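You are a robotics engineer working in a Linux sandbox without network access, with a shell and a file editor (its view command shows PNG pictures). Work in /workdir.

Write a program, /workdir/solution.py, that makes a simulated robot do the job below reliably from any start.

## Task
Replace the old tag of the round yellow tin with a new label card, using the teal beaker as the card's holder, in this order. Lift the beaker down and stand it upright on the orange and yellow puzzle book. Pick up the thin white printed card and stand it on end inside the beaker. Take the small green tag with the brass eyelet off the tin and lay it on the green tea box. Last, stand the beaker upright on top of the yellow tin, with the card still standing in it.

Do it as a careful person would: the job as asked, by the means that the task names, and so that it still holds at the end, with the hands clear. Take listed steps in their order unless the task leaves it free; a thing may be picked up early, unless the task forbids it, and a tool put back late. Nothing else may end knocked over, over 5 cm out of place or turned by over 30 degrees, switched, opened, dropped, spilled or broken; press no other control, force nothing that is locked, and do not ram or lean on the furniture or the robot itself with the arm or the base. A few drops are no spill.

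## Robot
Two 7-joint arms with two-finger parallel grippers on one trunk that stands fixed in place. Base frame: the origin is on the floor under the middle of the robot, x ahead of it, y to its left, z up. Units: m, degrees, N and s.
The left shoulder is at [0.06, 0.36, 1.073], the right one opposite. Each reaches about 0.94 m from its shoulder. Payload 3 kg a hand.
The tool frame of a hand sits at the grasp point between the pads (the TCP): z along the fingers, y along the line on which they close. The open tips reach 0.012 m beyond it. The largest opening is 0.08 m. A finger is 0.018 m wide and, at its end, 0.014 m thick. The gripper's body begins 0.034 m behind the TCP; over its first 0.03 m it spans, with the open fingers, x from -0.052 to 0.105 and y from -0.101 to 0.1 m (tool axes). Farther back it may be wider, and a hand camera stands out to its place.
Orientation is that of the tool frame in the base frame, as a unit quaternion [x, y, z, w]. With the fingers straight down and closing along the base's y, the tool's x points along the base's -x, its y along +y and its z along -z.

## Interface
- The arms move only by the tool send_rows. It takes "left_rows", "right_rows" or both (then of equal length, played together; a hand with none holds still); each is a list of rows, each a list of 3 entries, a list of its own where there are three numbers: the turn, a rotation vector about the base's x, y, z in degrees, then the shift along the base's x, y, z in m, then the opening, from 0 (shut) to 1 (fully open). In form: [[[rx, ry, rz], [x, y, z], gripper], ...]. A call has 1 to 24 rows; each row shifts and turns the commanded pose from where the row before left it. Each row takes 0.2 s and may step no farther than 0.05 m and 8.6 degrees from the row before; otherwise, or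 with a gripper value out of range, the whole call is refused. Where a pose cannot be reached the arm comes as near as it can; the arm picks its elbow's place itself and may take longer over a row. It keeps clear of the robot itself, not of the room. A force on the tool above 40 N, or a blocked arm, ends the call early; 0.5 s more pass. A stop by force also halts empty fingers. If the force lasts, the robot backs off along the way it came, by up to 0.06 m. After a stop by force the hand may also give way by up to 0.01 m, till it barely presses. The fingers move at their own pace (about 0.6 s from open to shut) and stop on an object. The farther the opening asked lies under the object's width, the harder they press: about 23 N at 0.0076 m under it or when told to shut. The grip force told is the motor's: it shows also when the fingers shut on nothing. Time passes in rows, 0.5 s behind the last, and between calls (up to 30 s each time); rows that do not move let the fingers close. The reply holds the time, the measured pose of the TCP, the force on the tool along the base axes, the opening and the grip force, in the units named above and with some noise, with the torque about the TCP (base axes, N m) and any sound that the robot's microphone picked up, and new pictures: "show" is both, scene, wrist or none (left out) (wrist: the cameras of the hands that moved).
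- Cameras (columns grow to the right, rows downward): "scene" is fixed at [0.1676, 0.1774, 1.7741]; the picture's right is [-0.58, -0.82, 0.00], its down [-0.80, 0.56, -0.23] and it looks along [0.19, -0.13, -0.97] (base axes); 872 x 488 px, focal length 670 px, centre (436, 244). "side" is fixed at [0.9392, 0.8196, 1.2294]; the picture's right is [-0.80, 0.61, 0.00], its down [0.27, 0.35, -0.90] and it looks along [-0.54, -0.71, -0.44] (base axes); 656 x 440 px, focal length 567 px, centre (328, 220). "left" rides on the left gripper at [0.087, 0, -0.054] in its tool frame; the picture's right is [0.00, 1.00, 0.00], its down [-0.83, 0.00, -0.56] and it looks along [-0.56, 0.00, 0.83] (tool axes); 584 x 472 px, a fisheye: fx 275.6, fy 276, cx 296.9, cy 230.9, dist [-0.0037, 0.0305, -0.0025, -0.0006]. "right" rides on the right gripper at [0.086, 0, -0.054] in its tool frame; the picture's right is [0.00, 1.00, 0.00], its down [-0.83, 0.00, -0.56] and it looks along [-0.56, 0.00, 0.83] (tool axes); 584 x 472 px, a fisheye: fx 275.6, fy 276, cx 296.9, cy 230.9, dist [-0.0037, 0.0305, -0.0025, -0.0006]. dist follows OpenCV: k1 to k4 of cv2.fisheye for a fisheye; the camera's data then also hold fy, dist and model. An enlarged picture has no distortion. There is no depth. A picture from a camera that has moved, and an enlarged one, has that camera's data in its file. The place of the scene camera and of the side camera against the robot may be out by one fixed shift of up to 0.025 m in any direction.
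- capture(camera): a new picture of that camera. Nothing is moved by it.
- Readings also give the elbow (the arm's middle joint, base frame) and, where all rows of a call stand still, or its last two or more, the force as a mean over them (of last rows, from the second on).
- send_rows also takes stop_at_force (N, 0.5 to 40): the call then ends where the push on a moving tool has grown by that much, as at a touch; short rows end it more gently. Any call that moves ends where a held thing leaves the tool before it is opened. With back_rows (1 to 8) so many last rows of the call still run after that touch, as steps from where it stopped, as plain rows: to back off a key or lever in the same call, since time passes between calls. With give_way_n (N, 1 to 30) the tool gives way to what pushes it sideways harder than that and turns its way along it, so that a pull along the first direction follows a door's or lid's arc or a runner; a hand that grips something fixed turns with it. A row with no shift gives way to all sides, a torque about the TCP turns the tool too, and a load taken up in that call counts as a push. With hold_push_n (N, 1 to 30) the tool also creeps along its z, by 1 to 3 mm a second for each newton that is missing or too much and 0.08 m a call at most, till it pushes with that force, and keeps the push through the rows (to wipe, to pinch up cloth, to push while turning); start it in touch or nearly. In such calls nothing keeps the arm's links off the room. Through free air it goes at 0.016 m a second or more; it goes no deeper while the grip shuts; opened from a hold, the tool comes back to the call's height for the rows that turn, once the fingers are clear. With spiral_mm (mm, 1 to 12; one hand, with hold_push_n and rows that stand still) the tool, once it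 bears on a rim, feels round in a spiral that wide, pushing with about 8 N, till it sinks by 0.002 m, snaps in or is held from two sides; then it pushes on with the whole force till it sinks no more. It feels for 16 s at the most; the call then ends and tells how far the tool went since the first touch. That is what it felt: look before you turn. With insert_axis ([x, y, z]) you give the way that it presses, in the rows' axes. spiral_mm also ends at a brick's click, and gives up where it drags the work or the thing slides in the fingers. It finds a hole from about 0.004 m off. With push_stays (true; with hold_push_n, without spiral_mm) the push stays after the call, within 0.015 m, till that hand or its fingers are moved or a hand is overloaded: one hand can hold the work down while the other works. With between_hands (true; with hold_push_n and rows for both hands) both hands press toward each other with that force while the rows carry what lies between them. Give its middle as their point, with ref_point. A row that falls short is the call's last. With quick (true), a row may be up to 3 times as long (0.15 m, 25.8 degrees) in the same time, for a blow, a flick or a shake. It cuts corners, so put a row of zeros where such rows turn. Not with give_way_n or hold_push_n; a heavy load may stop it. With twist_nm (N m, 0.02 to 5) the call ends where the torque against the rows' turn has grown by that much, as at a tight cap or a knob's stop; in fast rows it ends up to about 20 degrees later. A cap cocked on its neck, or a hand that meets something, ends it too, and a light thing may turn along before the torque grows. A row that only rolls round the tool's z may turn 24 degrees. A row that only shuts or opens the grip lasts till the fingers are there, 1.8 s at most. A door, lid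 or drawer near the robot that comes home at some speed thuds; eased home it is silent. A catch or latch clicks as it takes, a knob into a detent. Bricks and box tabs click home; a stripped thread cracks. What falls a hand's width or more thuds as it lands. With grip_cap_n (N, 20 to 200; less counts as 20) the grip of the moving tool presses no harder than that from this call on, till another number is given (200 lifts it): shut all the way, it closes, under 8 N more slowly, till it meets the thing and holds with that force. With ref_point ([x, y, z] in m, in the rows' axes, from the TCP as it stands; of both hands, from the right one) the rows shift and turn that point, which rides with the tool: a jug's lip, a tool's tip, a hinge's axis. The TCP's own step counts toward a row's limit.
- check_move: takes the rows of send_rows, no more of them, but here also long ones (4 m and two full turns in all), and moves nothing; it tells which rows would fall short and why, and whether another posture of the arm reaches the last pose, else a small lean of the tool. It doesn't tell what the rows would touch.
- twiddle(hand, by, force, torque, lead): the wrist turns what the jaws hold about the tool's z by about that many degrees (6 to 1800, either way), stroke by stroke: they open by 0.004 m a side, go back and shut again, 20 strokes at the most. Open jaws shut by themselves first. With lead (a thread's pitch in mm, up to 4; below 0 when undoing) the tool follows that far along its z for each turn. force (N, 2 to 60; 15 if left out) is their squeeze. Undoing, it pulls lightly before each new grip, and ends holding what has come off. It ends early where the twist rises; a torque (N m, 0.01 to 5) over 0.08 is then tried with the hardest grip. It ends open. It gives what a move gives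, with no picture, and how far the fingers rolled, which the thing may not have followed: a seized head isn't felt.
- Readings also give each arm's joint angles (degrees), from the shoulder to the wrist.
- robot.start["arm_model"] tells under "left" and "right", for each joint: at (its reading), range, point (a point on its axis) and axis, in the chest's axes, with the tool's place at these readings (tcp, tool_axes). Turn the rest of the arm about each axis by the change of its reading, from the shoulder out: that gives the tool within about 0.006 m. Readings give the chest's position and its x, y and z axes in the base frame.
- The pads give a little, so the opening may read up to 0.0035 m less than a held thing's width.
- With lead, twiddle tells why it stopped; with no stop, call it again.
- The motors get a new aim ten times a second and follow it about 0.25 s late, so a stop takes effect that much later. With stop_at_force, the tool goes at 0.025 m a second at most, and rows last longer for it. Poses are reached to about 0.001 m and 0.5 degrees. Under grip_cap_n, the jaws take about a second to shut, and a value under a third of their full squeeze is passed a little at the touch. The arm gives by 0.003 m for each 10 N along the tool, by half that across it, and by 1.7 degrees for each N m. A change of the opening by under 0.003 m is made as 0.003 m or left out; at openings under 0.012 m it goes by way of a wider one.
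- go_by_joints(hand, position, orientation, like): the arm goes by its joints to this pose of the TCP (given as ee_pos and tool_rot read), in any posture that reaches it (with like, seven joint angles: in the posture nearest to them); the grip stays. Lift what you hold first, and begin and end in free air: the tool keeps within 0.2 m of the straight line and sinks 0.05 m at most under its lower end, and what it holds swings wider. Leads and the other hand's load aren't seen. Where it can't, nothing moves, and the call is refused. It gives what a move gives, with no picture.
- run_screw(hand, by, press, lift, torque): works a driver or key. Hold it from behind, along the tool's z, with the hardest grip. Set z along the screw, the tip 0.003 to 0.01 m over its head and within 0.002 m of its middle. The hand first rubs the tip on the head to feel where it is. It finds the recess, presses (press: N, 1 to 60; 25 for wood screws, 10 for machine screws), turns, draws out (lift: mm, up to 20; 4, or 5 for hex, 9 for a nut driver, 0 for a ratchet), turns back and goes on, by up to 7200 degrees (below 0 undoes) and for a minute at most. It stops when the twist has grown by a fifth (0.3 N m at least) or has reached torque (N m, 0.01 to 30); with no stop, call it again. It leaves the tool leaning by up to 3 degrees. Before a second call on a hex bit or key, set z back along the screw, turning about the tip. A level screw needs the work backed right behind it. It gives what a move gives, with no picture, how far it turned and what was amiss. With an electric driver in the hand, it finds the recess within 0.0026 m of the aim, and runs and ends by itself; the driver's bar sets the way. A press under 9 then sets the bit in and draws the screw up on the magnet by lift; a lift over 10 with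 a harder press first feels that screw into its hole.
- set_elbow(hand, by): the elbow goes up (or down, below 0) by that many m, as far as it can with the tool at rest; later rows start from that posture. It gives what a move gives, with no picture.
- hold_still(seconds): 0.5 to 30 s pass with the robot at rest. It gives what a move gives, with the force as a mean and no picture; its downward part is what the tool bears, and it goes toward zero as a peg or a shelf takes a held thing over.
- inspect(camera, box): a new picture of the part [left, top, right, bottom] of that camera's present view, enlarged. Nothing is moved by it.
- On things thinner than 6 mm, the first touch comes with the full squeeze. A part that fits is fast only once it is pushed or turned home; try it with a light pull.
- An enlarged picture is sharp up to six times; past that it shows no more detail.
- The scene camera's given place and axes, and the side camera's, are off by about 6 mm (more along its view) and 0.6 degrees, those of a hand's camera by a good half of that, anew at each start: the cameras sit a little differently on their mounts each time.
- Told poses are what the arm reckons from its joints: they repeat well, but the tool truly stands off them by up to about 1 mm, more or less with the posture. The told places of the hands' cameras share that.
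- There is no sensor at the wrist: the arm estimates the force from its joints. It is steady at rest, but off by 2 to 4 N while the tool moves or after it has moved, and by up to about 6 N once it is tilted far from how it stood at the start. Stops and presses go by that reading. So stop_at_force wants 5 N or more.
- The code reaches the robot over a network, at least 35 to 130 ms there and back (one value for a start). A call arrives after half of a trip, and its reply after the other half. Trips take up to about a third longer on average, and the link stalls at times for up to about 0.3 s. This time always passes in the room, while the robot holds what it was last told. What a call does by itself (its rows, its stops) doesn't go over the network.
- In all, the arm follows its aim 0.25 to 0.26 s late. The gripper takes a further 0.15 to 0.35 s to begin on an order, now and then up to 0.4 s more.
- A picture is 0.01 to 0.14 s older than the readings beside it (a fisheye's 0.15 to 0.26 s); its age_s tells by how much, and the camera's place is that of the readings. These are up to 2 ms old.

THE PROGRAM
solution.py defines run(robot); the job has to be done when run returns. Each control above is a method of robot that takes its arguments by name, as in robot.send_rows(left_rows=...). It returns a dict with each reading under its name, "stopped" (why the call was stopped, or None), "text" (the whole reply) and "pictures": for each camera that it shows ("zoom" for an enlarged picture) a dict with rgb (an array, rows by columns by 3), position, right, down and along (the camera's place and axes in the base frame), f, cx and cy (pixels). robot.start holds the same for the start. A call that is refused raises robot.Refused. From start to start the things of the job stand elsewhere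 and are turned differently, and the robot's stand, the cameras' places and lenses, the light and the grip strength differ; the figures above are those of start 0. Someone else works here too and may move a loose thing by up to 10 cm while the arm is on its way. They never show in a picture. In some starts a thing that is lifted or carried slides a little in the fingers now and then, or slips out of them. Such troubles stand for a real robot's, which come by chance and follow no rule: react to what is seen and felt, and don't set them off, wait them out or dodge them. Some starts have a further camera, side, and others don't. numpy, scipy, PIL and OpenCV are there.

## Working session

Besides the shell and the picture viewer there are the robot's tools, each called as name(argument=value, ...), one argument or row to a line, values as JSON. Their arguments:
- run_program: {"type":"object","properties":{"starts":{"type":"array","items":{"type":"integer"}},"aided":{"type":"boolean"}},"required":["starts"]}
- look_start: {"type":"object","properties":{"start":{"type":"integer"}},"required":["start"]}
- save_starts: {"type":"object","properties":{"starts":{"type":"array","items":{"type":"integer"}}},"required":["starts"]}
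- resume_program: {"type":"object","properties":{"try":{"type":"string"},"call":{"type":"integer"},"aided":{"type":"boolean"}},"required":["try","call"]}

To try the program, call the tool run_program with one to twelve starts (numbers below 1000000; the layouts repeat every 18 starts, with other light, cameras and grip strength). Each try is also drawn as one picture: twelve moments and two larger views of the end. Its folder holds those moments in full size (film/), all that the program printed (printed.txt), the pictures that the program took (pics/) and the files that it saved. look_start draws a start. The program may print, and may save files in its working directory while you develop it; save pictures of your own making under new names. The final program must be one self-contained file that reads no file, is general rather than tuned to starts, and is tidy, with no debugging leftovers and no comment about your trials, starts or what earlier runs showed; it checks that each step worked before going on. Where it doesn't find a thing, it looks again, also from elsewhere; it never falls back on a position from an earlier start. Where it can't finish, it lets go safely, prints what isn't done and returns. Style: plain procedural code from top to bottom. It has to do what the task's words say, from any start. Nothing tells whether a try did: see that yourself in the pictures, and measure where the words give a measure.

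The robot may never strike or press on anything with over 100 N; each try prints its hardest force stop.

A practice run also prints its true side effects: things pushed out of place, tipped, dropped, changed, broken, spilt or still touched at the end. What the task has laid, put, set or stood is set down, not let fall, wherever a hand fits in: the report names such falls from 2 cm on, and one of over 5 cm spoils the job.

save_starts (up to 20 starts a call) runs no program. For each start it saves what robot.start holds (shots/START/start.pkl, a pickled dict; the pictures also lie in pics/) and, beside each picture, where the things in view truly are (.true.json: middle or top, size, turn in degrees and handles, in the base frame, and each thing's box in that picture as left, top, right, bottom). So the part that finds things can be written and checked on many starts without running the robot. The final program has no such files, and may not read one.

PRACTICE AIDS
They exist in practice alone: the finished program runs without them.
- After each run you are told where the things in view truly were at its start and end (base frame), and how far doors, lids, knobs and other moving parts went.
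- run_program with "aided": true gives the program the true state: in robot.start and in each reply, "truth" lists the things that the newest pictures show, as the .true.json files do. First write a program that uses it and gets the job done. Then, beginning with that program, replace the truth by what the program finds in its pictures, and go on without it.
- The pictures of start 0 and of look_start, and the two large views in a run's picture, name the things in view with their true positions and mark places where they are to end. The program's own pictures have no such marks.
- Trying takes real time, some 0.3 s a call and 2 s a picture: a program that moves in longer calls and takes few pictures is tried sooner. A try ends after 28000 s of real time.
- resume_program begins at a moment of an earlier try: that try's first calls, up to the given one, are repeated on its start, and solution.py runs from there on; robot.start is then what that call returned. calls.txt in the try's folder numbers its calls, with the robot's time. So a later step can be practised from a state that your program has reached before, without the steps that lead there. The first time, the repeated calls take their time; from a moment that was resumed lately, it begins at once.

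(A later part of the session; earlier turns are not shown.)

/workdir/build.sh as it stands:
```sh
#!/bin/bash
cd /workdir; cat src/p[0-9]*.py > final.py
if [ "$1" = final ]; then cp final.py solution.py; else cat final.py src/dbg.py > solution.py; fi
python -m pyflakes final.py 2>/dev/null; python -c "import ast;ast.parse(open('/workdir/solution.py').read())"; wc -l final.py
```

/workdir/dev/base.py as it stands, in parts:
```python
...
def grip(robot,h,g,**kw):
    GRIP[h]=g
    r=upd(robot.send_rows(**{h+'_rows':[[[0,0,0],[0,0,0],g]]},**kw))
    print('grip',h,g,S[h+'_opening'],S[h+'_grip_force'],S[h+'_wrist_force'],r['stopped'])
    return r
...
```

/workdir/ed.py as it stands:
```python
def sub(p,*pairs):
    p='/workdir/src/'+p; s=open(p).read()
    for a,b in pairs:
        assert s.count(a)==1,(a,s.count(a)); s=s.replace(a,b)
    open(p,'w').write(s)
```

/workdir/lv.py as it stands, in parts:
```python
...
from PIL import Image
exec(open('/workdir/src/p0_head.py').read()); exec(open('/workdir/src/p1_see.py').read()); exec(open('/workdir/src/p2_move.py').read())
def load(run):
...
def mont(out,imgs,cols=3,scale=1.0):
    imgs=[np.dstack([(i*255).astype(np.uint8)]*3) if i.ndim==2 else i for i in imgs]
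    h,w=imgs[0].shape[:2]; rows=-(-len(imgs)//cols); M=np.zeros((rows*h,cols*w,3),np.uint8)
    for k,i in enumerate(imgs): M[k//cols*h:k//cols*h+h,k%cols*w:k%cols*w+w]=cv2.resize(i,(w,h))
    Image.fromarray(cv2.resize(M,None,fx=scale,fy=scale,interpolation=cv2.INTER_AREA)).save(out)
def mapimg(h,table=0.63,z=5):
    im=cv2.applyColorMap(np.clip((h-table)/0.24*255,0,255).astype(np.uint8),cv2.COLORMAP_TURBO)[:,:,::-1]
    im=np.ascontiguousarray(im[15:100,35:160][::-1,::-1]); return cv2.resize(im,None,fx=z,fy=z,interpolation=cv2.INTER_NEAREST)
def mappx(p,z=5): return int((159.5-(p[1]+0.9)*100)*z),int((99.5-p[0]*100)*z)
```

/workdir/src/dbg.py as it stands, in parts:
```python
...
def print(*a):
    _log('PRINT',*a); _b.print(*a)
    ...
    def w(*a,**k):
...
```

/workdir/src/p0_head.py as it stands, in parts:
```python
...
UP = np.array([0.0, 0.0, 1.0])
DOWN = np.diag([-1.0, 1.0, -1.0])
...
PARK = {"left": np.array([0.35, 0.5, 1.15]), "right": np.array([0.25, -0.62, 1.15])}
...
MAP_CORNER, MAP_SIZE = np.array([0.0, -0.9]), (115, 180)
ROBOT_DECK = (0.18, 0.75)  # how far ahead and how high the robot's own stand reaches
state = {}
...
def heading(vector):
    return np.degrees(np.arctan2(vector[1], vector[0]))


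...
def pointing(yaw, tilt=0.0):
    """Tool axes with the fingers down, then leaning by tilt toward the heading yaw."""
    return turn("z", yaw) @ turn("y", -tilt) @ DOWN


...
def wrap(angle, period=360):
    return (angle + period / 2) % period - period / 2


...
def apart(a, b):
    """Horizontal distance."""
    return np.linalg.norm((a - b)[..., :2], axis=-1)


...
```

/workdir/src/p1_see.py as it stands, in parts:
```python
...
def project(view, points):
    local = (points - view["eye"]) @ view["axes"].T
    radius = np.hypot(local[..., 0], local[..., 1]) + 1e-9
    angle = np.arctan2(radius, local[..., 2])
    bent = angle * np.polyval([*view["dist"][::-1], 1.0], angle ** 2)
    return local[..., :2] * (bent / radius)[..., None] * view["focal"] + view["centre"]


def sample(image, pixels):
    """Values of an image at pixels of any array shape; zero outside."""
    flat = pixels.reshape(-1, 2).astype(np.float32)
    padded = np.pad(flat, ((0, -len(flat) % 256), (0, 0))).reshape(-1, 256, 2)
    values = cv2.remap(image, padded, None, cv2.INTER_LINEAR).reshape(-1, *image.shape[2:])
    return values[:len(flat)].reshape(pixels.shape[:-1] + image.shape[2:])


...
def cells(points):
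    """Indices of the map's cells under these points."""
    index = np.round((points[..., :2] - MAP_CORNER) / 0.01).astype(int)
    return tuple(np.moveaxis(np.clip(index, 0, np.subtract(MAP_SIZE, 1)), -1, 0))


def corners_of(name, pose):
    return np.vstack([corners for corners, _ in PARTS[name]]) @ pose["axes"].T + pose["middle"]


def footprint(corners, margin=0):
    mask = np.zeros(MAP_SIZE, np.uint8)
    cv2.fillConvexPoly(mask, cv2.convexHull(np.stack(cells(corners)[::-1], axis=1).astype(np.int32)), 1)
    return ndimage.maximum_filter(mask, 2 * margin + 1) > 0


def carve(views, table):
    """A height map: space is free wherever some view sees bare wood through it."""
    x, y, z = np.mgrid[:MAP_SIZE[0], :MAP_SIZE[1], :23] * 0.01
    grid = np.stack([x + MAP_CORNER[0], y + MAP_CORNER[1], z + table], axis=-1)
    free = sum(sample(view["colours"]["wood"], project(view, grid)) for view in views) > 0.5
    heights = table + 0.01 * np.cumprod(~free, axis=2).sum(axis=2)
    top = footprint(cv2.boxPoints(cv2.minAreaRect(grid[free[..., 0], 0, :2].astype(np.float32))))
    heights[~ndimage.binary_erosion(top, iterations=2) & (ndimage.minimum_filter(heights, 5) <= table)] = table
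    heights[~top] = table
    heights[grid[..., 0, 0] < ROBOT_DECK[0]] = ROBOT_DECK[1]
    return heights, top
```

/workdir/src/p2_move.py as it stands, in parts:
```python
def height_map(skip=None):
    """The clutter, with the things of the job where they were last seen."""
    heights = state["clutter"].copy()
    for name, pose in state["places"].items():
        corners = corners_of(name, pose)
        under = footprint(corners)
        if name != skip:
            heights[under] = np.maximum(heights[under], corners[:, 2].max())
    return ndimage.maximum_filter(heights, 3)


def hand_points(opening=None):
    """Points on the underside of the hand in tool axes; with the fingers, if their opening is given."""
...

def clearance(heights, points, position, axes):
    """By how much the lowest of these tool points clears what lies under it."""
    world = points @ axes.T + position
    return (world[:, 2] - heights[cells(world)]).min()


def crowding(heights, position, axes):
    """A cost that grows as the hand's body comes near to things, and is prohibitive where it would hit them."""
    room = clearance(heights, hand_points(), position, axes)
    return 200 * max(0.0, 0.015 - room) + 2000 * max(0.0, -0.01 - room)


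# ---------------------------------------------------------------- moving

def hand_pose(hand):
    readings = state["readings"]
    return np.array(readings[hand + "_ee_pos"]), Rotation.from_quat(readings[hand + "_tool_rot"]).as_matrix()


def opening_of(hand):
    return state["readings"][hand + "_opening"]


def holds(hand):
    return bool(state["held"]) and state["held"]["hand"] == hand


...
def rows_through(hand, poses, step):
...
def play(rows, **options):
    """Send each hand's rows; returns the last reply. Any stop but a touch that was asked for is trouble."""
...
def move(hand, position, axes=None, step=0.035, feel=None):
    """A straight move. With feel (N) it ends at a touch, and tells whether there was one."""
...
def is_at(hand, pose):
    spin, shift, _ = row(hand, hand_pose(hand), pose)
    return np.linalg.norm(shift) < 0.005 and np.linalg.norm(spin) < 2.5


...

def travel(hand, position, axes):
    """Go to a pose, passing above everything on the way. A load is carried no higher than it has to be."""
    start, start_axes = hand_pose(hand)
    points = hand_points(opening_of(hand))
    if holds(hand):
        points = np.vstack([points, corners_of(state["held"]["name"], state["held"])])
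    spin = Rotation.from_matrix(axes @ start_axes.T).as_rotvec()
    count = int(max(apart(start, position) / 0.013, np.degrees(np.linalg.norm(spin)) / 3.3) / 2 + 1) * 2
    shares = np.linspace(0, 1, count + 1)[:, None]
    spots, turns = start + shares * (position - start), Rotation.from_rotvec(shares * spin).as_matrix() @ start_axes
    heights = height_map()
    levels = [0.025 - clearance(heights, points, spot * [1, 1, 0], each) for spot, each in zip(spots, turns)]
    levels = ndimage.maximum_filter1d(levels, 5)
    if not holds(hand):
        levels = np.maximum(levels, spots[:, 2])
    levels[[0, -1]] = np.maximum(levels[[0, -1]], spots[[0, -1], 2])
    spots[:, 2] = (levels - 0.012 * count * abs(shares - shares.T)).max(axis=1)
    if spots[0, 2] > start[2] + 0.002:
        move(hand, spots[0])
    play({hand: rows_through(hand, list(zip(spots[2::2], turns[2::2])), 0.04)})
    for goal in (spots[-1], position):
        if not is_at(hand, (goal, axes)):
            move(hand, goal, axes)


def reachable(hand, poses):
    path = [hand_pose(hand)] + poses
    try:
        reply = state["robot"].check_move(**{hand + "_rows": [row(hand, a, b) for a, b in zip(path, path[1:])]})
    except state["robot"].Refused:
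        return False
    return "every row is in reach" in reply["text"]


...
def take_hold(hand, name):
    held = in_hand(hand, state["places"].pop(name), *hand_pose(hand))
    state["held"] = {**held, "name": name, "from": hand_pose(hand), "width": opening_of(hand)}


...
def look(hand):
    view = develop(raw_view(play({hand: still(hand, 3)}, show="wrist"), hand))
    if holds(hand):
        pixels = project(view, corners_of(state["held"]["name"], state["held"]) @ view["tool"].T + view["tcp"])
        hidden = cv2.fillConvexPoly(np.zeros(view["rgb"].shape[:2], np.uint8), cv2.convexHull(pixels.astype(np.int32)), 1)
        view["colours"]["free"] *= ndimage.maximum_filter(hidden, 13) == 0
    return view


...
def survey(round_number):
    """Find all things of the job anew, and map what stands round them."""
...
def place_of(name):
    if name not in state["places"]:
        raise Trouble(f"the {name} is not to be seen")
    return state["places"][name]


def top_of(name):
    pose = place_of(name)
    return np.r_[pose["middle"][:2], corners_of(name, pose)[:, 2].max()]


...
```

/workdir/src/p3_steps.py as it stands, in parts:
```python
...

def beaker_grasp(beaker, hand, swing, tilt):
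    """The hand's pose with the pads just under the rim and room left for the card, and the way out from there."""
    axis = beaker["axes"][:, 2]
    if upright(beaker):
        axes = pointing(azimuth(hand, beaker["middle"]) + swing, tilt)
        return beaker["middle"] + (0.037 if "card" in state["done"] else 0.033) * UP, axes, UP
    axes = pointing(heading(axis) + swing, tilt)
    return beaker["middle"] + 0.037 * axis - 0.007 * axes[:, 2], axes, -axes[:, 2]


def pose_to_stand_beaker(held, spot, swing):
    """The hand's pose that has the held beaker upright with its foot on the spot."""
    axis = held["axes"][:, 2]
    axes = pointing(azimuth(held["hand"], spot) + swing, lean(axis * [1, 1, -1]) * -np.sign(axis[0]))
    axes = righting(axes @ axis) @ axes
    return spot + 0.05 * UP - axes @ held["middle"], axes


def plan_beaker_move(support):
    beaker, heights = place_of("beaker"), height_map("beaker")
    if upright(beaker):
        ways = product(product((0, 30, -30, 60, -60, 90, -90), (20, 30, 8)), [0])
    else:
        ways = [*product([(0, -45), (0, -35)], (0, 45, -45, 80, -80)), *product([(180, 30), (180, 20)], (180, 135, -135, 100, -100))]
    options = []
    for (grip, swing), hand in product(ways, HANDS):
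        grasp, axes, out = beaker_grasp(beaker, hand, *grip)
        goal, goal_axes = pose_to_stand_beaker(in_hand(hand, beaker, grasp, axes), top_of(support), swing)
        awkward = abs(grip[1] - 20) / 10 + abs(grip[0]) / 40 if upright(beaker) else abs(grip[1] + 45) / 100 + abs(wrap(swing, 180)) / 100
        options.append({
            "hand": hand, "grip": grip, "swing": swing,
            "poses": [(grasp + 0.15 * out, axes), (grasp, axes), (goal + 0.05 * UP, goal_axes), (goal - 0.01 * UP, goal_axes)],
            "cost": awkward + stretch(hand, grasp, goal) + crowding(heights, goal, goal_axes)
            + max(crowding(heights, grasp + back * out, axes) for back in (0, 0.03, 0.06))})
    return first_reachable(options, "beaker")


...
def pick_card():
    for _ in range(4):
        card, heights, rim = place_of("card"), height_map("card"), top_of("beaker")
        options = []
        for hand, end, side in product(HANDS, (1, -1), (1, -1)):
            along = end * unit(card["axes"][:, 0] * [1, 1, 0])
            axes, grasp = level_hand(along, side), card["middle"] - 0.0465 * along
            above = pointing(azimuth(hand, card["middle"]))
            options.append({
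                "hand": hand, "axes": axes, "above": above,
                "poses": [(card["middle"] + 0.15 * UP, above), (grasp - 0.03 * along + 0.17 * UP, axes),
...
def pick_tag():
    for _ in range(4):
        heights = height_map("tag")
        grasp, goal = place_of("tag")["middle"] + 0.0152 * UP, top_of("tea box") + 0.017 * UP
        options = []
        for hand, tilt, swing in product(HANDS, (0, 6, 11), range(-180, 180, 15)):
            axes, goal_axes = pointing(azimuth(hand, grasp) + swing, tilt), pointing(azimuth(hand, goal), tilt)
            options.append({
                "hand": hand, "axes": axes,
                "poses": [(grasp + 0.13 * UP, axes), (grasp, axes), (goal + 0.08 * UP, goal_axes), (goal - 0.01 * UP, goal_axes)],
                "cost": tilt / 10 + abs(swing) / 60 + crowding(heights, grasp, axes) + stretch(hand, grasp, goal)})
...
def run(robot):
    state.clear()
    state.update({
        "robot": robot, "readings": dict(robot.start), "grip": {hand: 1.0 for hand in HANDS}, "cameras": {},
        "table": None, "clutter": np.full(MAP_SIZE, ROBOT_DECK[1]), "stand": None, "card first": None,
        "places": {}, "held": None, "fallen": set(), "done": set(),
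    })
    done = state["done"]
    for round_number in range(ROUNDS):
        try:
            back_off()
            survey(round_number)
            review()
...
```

View /workdir/v/a.png

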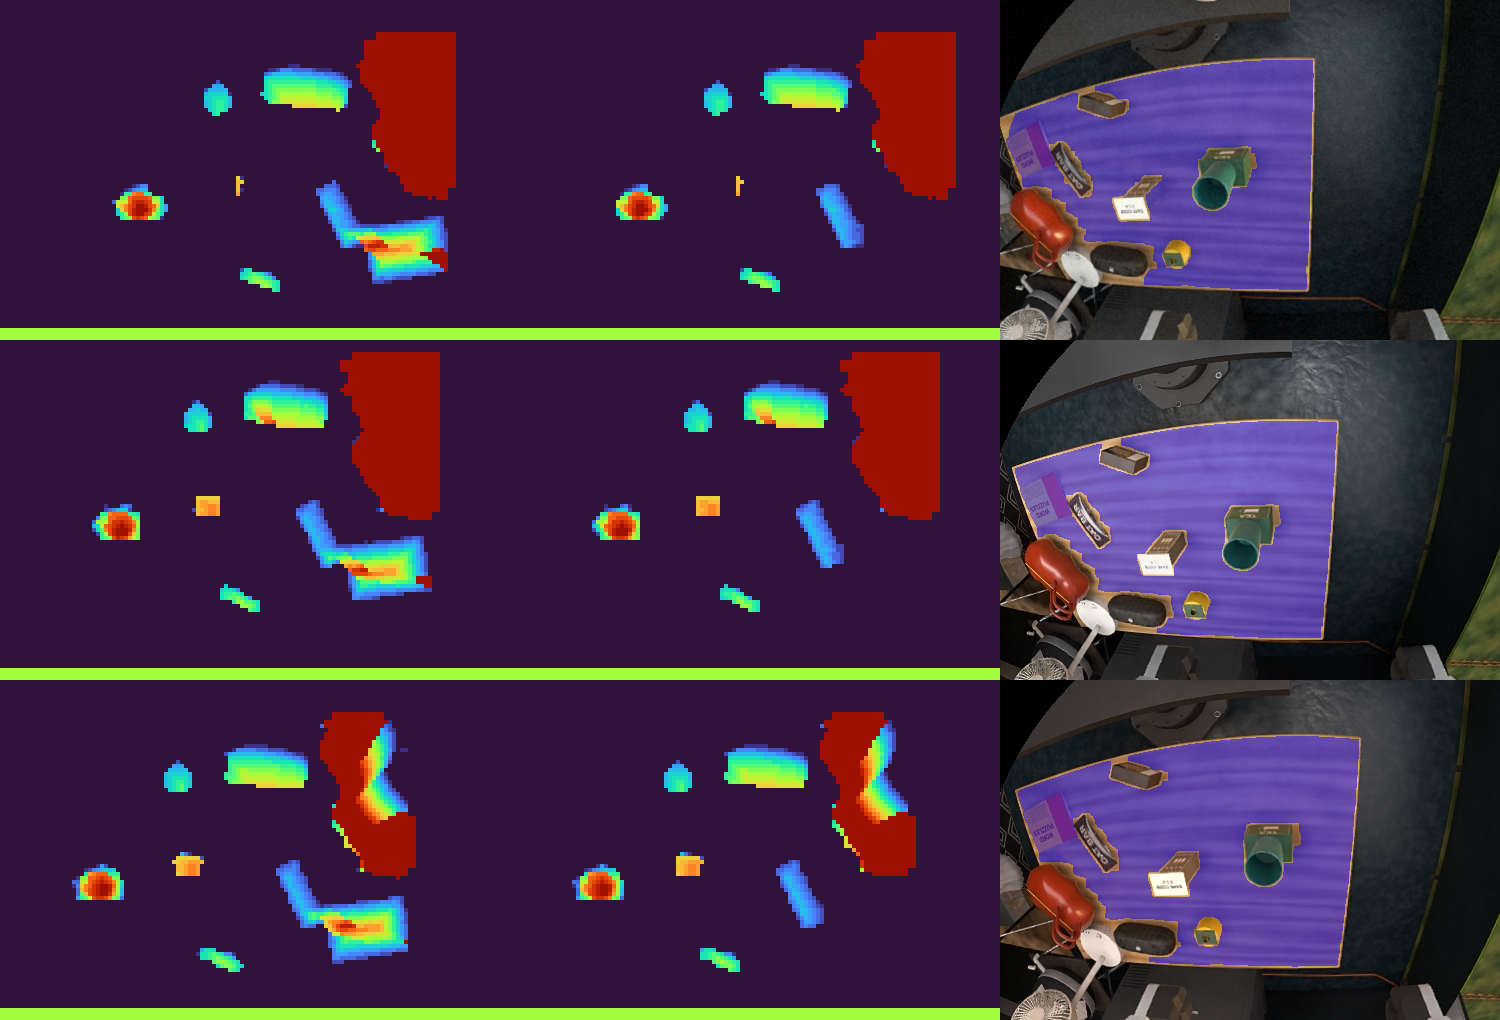

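```bash
cd /workdir && python - <<'EOF'
exec(open('ed.py').read())
s=open('src/p1_see.py').read()
a=s.index('def carve(views, table):')
s=s[:a]+'''def silhouette(view, corners):
    mask = np.zeros(view["rgb"].shape[:2], np.uint8)
    return cv2.fillConvexPoly(mask, cv2.convexHull(project(view, corners).astype(np.int32)), 1) > 0


def ground(view, book):
    """Where the picture shows the bare table, or the book that lies flat on it."""
    colours, patch = view["colours"], np.ones((5, 5))
    mask = colours["wood"] > 0
    if book:
        cover = ndimage.binary_closing(np.maximum(colours["yellow"], colours["orange"]) > 0.5, patch)
        mask = ndimage.binary_closing(mask | cover & silhouette(view, corners_of("book", book)), patch)
    return mask * colours["free"]


def carve(views, table, book):
    """A height map, and where the table is: space is free wherever some view sees the ground through it."""
    x, y, z = np.mgrid[:MAP_SIZE[0], :MAP_SIZE[1], :23] * 0.01
    grid = np.stack([x + MAP_CORNER[0], y + MAP_CORNER[1], z + table], axis=-1)
    free = sum(sample(ground(view, book), project(view, grid)) for view in views) > 0.5
    heights = table + 0.01 * np.cumprod(~free, axis=2).sum(axis=2)
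    top = footprint(cv2.boxPoints(cv2.minAreaRect(grid[free[..., 0], 0, :2].astype(np.float32))))
    heights[~ndimage.binary_erosion(top, iterations=2) & (ndimage.minimum_filter(heights, 5) <= table)] = table
    heights[~top] = table
    heights[grid[..., 0, 0] < ROBOT_DECK[0]] = ROBOT_DECK[1]
    return heights, top
'''
open('src/p1_see.py','w').write(s)
s=open('src/p2_move.py').read()
a=s.index('def clearance('); b=s.index('# ---------------------------------------------------------------- moving')
s=s[:a]+'''def free_space(skip):
    """For each voxel over the map, how far off the nearest thing is; below zero inside things."""
    solid = state["table"] + 0.01 * np.arange(-4.5, 40) < height_map(skip)[..., None]
    return 0.01 * np.where(solid, 0.5 - ndimage.distance_transform_edt(solid), ndimage.distance_transform_edt(~solid) - 0.5)


def crowding(space, position, axes):
    """A cost that grows as the hand's body comes near to things, and is prohibitive where it would do more than graze them."""
    index = (hand_points() @ axes.T + position - np.r_[MAP_CORNER, state["table"] - 0.045]) / 0.01
    room = ndimage.map_coordinates(space, index.T, order=1, mode="nearest")
    return 120 * max(0.0, 0.025 - room.min()) + 400 * np.maximum(0.0, -room).sum() + 100 * (room.min() < -0.014)


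'''+s[b:]
a=s.index('def travel('); b=s.index('def reachable(')
s=s[:a]+'''def route(hand, position, axes, bow):
    """A way to a pose that passes above everything, bowed sideways by so much; a load stays as low as it can.

    Returns a cost, which is low for a low way over the bare table, and the positions and axes.
    """
    start, start_axes = hand_pose(hand)
    points = hand_points(opening_of(hand))
    if holds(hand):
        points = np.vstack([points, corners_of(state["held"]["name"], state["held"])])
    spin = Rotation.from_matrix(axes @ start_axes.T).as_rotvec()
    count = int(max(apart(start, position) / 0.013, np.degrees(np.linalg.norm(spin)) / 3.3) / 2 + 1) * 2
    shares = np.linspace(0, 1, count + 1)[:, None]
    spots = start + shares * (position - start) + bow * np.sin(np.pi * shares) * np.cross(UP, position - start)
    turns = Rotation.from_rotvec(shares * spin).as_matrix() @ start_axes
    heights = ndimage.maximum_filter(height_map(), 3)
    swept = points @ turns.transpose(0, 2, 1) + (spots * [1, 1, 0])[:, None]
    levels = ndimage.maximum_filter1d((heights[cells(swept)] - swept[..., 2]).max(axis=1), 5) + 0.025
    if not holds(hand):
        levels = np.maximum(levels, spots[:, 2])
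    levels[[0, -1]] = np.maximum(levels[[0, -1]], spots[[0, -1], 2])
    spots[:, 2] = (levels - 0.012 * count * abs(shares - shares.T)).max(axis=1)
    below = ndimage.maximum_filter(np.minimum(heights, state["table"] + 0.04), 5)
    brink = ~ndimage.binary_erosion(state["table top"], iterations=8)
    return (spots[:, 2] + (below + 0.2 * brink)[cells(spots)]).mean() + 0.03 * abs(bow), spots, turns


def travel(hand, position, axes):
    bows = np.linspace(-0.24, 0.24, 13) if holds(hand) else [0.0]
    _, spots, turns = min((route(hand, position, axes, bow) for bow in bows), key=lambda way: way[0])
    if spots[0, 2] > hand_pose(hand)[0][2] + 0.002:
        move(hand, spots[0])
    play({hand: rows_through(hand, list(zip(spots[2::2], turns[2::2])), 0.04)})
    for goal in (spots[-1], position):
        if not is_at(hand, (goal, axes)):
            move(hand, goal, axes)


'''+s[b:]
open('src/p2_move.py','w').write(s)
sub('p2_move.py',('    return ndimage.maximum_filter(heights, 3)\n','    return heights\n'),
('''        pixels = project(view, corners_of(state["held"]["name"], state["held"]) @ view["tool"].T + view["tcp"])
        hidden = cv2.fillConvexPoly(np.zeros(view["rgb"].shape[:2], np.uint8), cv2.convexHull(pixels.astype(np.int32)), 1)
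        view["colours"]["free"] *= ndimage.maximum_filter(hidden, 13) == 0
''','''        hidden = silhouette(view, corners_of(state["held"]["name"], state["held"]) @ view["tool"].T + view["tcp"])
        view["colours"]["free"] *= ~ndimage.maximum_filter(hidden, 13)
'''),('carve(views, table)','carve(views, table, places.get("book"))'),
('''        except state["robot"].Refused:
            travel(hand, PARK[hand], DOWN)
''','''        except state["robot"].Refused:
            move(hand, PARK[hand], DOWN)
'''))
s=open('src/p3_steps.py').read()
s=s.replace('beaker, heights = place_of("beaker"), height_map("beaker")','beaker, space = place_of("beaker"), free_space("beaker")').replace('card, heights, rim = place_of("card"), height_map("card")','card, space, rim = place_of("card"), free_space("card")').replace('heights = height_map("tag")','space = free_space("tag")').replace('crowding(heights,','crowding(space,')
open('src/p3_steps.py','w').write(s)
sub('p3_steps.py',('def beaker_grasp(beaker, hand, swing, tilt):','def beaker_grasp(beaker, hand, swing, tilt, roll):'),
('    axes = pointing(heading(axis) + swing, tilt)\n','    axes = Rotation.from_rotvec(roll * axis, degrees=True).as_matrix() @ pointing(heading(axis) + swing, tilt)\n'),
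('product(product((0, 30, -30, 60, -60, 90, -90), (20, 30, 8)), [0])','product(product((0, 30, -30, 60, -60, 90, -90), (20, 30, 8), [0]), [0])'),
('''        ways = [*product([(0, -45), (0, -35)], (0, 45, -45, 80, -80)), *product([(180, 30), (180, 20)], (180, 135, -135, 100, -100))]
''','''        ways = [*product(product([0], (-45, -35), (0, 14, -14)), (0, 45, -45, 80, -80)),
                *product(product([180], (30, 20), (0, 14, -14)), (180, 135, -135, 100, -100))]
'''),
('abs(grip[1] + 45) / 100 + abs(wrap(swing, 180)) / 100','(abs(grip[1] + 45) + 4 * abs(grip[2]) + abs(wrap(swing, 180))) / 100'),
('"table": None, "clutter": np.full(MAP_SIZE, ROBOT_DECK[1]), "stand"','"table": None, "stand"'))
EOF
./build.sh
cat > t24.py <<'EOF'
exec(open('/workdir/lv.py').read()); exec(open('/workdir/src/p3_steps.py').read())
def resurvey(V,idx):
    global survey_views
    survey_views=lambda r:[dict(V[i]) for i in idx]
    survey(0)
def at(hand,p,ax,o): state['readings'].update({hand+'_ee_pos':p,hand+'_tool_rot':Rotation.from_matrix(ax).as_quat(),hand+'_opening':o})
def init(): state.update(readings={},held=None,done=set(),fallen=set(),stand=None,grip={'left':1,'right':1})
def show(hand,goal,axes,im,col,foot):
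    ways=[route(hand,goal,axes,b) for b in np.linspace(-.24,.24,13)]; k=int(np.argmin([w[0] for w in ways])); sp=ways[k][1]
    for p in sp: cv2.circle(im,mappx(p),2,col,-1)
    print('  bow',k-6,np.round((sp[::3,2]-foot-.63)*100).astype(int),'straight',np.round((ways[6][1][::3,2]-foot-.63)*100).astype(int))
if __name__=='__main__':
  ims=[]
  for run in ['010_start3','009_start8']:
    V=load(run); init(); resurvey(V,range(6)); im=mapimg(height_map()); h='left'; print(run)
    b=place_of('beaker'); g,ax,_=beaker_grasp(b,h,0,20,0); at(h,g,ax,.069); take_hold(h,'beaker')
    p,a=pose_to_stand_beaker(state['held'],top_of('book'),0); show(h,p+.05*UP,a,im,(255,255,255),.083)
    state['places'].pop('card'); state['places'].pop('tag'); at(h,p,a,.069); p,a=pose_to_stand_beaker(state['held'],top_of('tin'),0); show(h,p+.05*UP,a,im,(255,0,255),.083)
    ims.append(im)
  V=load('010_start3'); init(); resurvey(V,range(6)); resurvey(V,range(22,28)); print({n:(np.round(p['middle'],3),round(float(p['score']),2)) for n,p in state['places'].items()})
  ims.append(mapimg(height_map()))
  first_reachable=lambda o,w:[print(round(x['cost'],1),x['hand'],x['grip'],x['swing']) for x in sorted(o,key=lambda x:x['cost'])[:40:5]]
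  plan_beaker_move('tin')
  mont('v/a.png',ims,3,0.8)
EOF
python t24.py
```

```text
1177 final.py
010_start3
  bow 0 [10 10 10 10  6  6  3  4  6  6  5  6  8  8  8  8  6  3  6] straight [10 10 10 10  6  6  3  4  6  6  5  6  8  8  8  8  6  3  6]
  bow -2 [ 3  3  3  3  4  6  6  6  4  2  3  3  3  6  7  7 10] straight [ 3  3  3  6  8  9  9  8  8  6  8  8  8  8  8  7 10]
009_start8
  bow 0 [10 10 10 10  6  6  3  4  5  5  4  7  8  8  8  8  6  3  6] straight [10 10 10 10  6  6  3  4  5  5  4  7  8  8  8  8  6  3  6]
  bow -2 [ 3  3  3  3  5  5  6  6  8 11 11  9  5  6  7  7 10] straight [ 3  3  3  6  7  8  8  8  8  6  8  8  8  8  8  7 10]
{'book': (array([ 0.371, -0.324,  0.635]), 0.94), 'tin': (array([0.742, 0.151, 0.655]), 0.98), 'tea box': (array([0.479, 0.345, 0.668]), 0.73), 'beaker': (array([ 0.529, -0.198,  0.662]), 0.71), 'tag': (array([0.479, 0.344, 0.707]), 0.98)}
7.1 left (180, 20, 0) 180
8.0 right (180, 20, 0) -100
10.0 left (0, -35, -14) 0
10.8 left (0, -35, -14) -80
11.8 left (0, -35, 0) 45
12.2 left (0, -35, 0) -80
12.5 left (0, -45, -14) 45
12.7 right (0, -45, -14) -45
```

View /workdir/v/a.png

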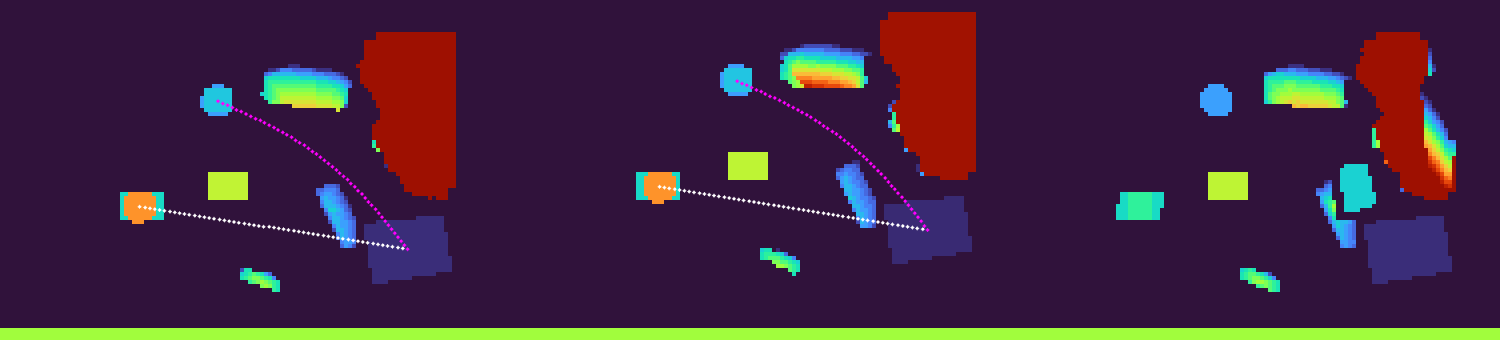

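```bash
cd /workdir && ls && cat build.sh && wc -l src/*.py && cat src/p0_head.py
```

```text
build.sh
corr.pkl
corr2.pkl
dev
ed.py
ev.py
fcorr.pkl
final.py
ld.py
lst.py
lv.py
mont.py
pics
px.pkl
runs
shots
sm.sh
solution.py
src
start0
t1.py
t10.py
t11.py
t12.py
t13.py
t14.py
t15.py
t16.py
t17.py
t2.py
t20.py
t21.py
t22.py
t23.py
t24.py
t3.py
t4.py
t5.py
t6.py
t7.py
t8.py
t9.py
v
vis0.py
#!/bin/bash
cd /workdir; cat src/p[0-9]*.py > final.py
if [ "$1" = final ]; then cp final.py solution.py; else cat final.py src/dbg.py > solution.py; fi
python -m pyflakes final.py 2>/dev/null; python -c "import ast;ast.parse(open('/workdir/solution.py').read())"; wc -l final.py
   55 src/dbg.py
  124 src/p0_head.py
  331 src/p1_see.py
  386 src/p2_move.py
  336 src/p3_steps.py
 1232 total
"""Re-label the yellow tin: beaker onto the book, card into the beaker, old tag
onto the tea box, beaker with the card onto the tin.

Everything is found with the two hand cameras, by fitting the known outline of
each thing to the edges of its colour. Lengths are in m, angles in degrees.
"""
from itertools import product

import cv2
import numpy as np
from scipy import ndimage, optimize
from scipy.spatial.transform import Rotation

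STEPS = {
    "book": "stand the beaker on the puzzle book",
    "card": "stand the card in the beaker",
    "tag": "lay the tag on the tea box",
    "tin": "stand the beaker on the tin",
}
ROUNDS = 4  # how often the table is surveyed at the most
FOOTING = {"book": 0.04, "tin": 0.012}  # how far off their middles the beaker may stand

UP = np.array([0.0, 0.0, 1.0])
DOWN = np.diag([-1.0, 1.0, -1.0])
HANDS = ("left", "right")
SHOULDER = {"left": np.array([0.06, 0.36, 1.073]), "right": np.array([0.06, -0.36, 1.073])}
PARK = {"left": np.array([0.35, 0.5, 1.15]), "right": np.array([0.25, -0.62, 1.15])}
EASY_POSTURE = {"left": [-20, -45, 0, 146, 0, 79, -20], "right": [-50, -45, 0, 146, 0, 79, -50]}
SURVEY = [
    {"left": (np.array([0.35, 0.5, 1.2]), 0), "right": (np.array([0.35, -0.05, 1.2]), 0)},
    {"left": (np.array([0.65, 0.45, 1.2]), -15), "right": (np.array([0.62, -0.05, 1.2]), -15)},
    {"left": (np.array([0.35, 0.15, 1.2]), 0), "right": (np.array([0.3, -0.45, 1.2]), 0)},
]
WORKSPACE = np.array([[0.2, -0.7, 0.5], [1.0, 0.75, 0.95]])
MAP_CORNER, MAP_SIZE = np.array([0.0, -0.9]), (115, 180)
ROBOT_DECK = (0.18, 0.75)  # how far ahead and how high the robot's own stand reaches

state = {}


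class Trouble(Exception):
    """A step did not go as planned; the scene has to be looked at afresh."""


# ---------------------------------------------------------------- geometry

def unit(vector):
    return vector / np.linalg.norm(vector, axis=-1, keepdims=True)


def turn(axis, angle):
    return Rotation.from_euler(axis, angle, degrees=True).as_matrix()


def heading(vector):
    return np.degrees(np.arctan2(vector[1], vector[0]))


def direction(angle):
    return turn("z", angle)[:, 0]


def pointing(yaw, tilt=0.0):
    """Tool axes with the fingers down, then leaning by tilt toward the heading yaw."""
    return turn("z", yaw) @ turn("y", -tilt) @ DOWN


def righting(vector):
    """The least turn that makes a unit vector vertical."""
    return Rotation.align_vectors([UP], [vector])[0].as_matrix()


def wrap(angle, period=360):
    return (angle + period / 2) % period - period / 2


def lean(vector):
    """Angle between a unit vector and the vertical."""
    return np.degrees(np.arccos(np.clip(vector[2], -1, 1)))


def apart(a, b):
    """Horizontal distance."""
    return np.linalg.norm((a - b)[..., :2], axis=-1)


def block(length, width, height, x=0.0, z=0.0):
    return np.array([[x + i * length / 2, j * width / 2, z + k * height / 2]
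                     for i in (-1, 1) for j in (-1, 1) for k in (-1, 1)])


def lathe(*profile):
    angles = np.linspace(0, 2 * np.pi, 48, endpoint=False)
    return np.array([[r * np.cos(a), r * np.sin(a), z] for r, z in profile for a in angles])


EYELET = lathe((0.0107, 0.0015), (0.0068, 0.0127))

# Each thing is a list of convex parts round its middle, each with its colour.
PARTS = {
    "beaker": [(lathe((0.0288, -0.0495), (0.0348, 0.05)), "green")],
    "tin": [(lathe((0.0335, -0.025), (0.035, -0.023), (0.035, 0.023), (0.0335, 0.025)), "yellow")],
    "tea box": [(block(0.1, 0.065, 0.075), "green")],
    "tea box top": [(block(0.1, 0.065, 0.001, z=0.037), "deep green")],
    "book": [(block(0.13, 0.138, 0.002, 0.034, 0.003), "yellow"), (block(0.068, 0.138, 0.002, -0.065, 0.003), "orange")],
    "card": [(block(0.085, 0.055, 0.0008), "white")],
    "tag": [(EYELET, "brass"), (block(0.0592, 0.0493, 0.002), "green")],
    "eyelet": [(EYELET, "brass")],
}
ON_TABLE = {"book": 0.0045, "tin": 0.025, "tea box": 0.0375}  # how high their middles are
TAG_BASE = 0.0017  # from the middle of the tag's plate down to what it lies on
FLAT = [turn("z", yaw) for yaw in range(0, 180, 15)]
LYING = [turn("z", yaw) @ turn("y", 86.5) for yaw in range(0, 360, 20)]
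TURNS = {
    "beaker": [np.eye(3)] + LYING,
    "tin": [np.eye(3)],
    "tea box": FLAT,
    "tea box top": FLAT,
    "book": FLAT + [turn("z", 180) @ flat for flat in FLAT],
    "card": FLAT,
    "tag": FLAT,
    "eyelet": [np.eye(3)],
}
```

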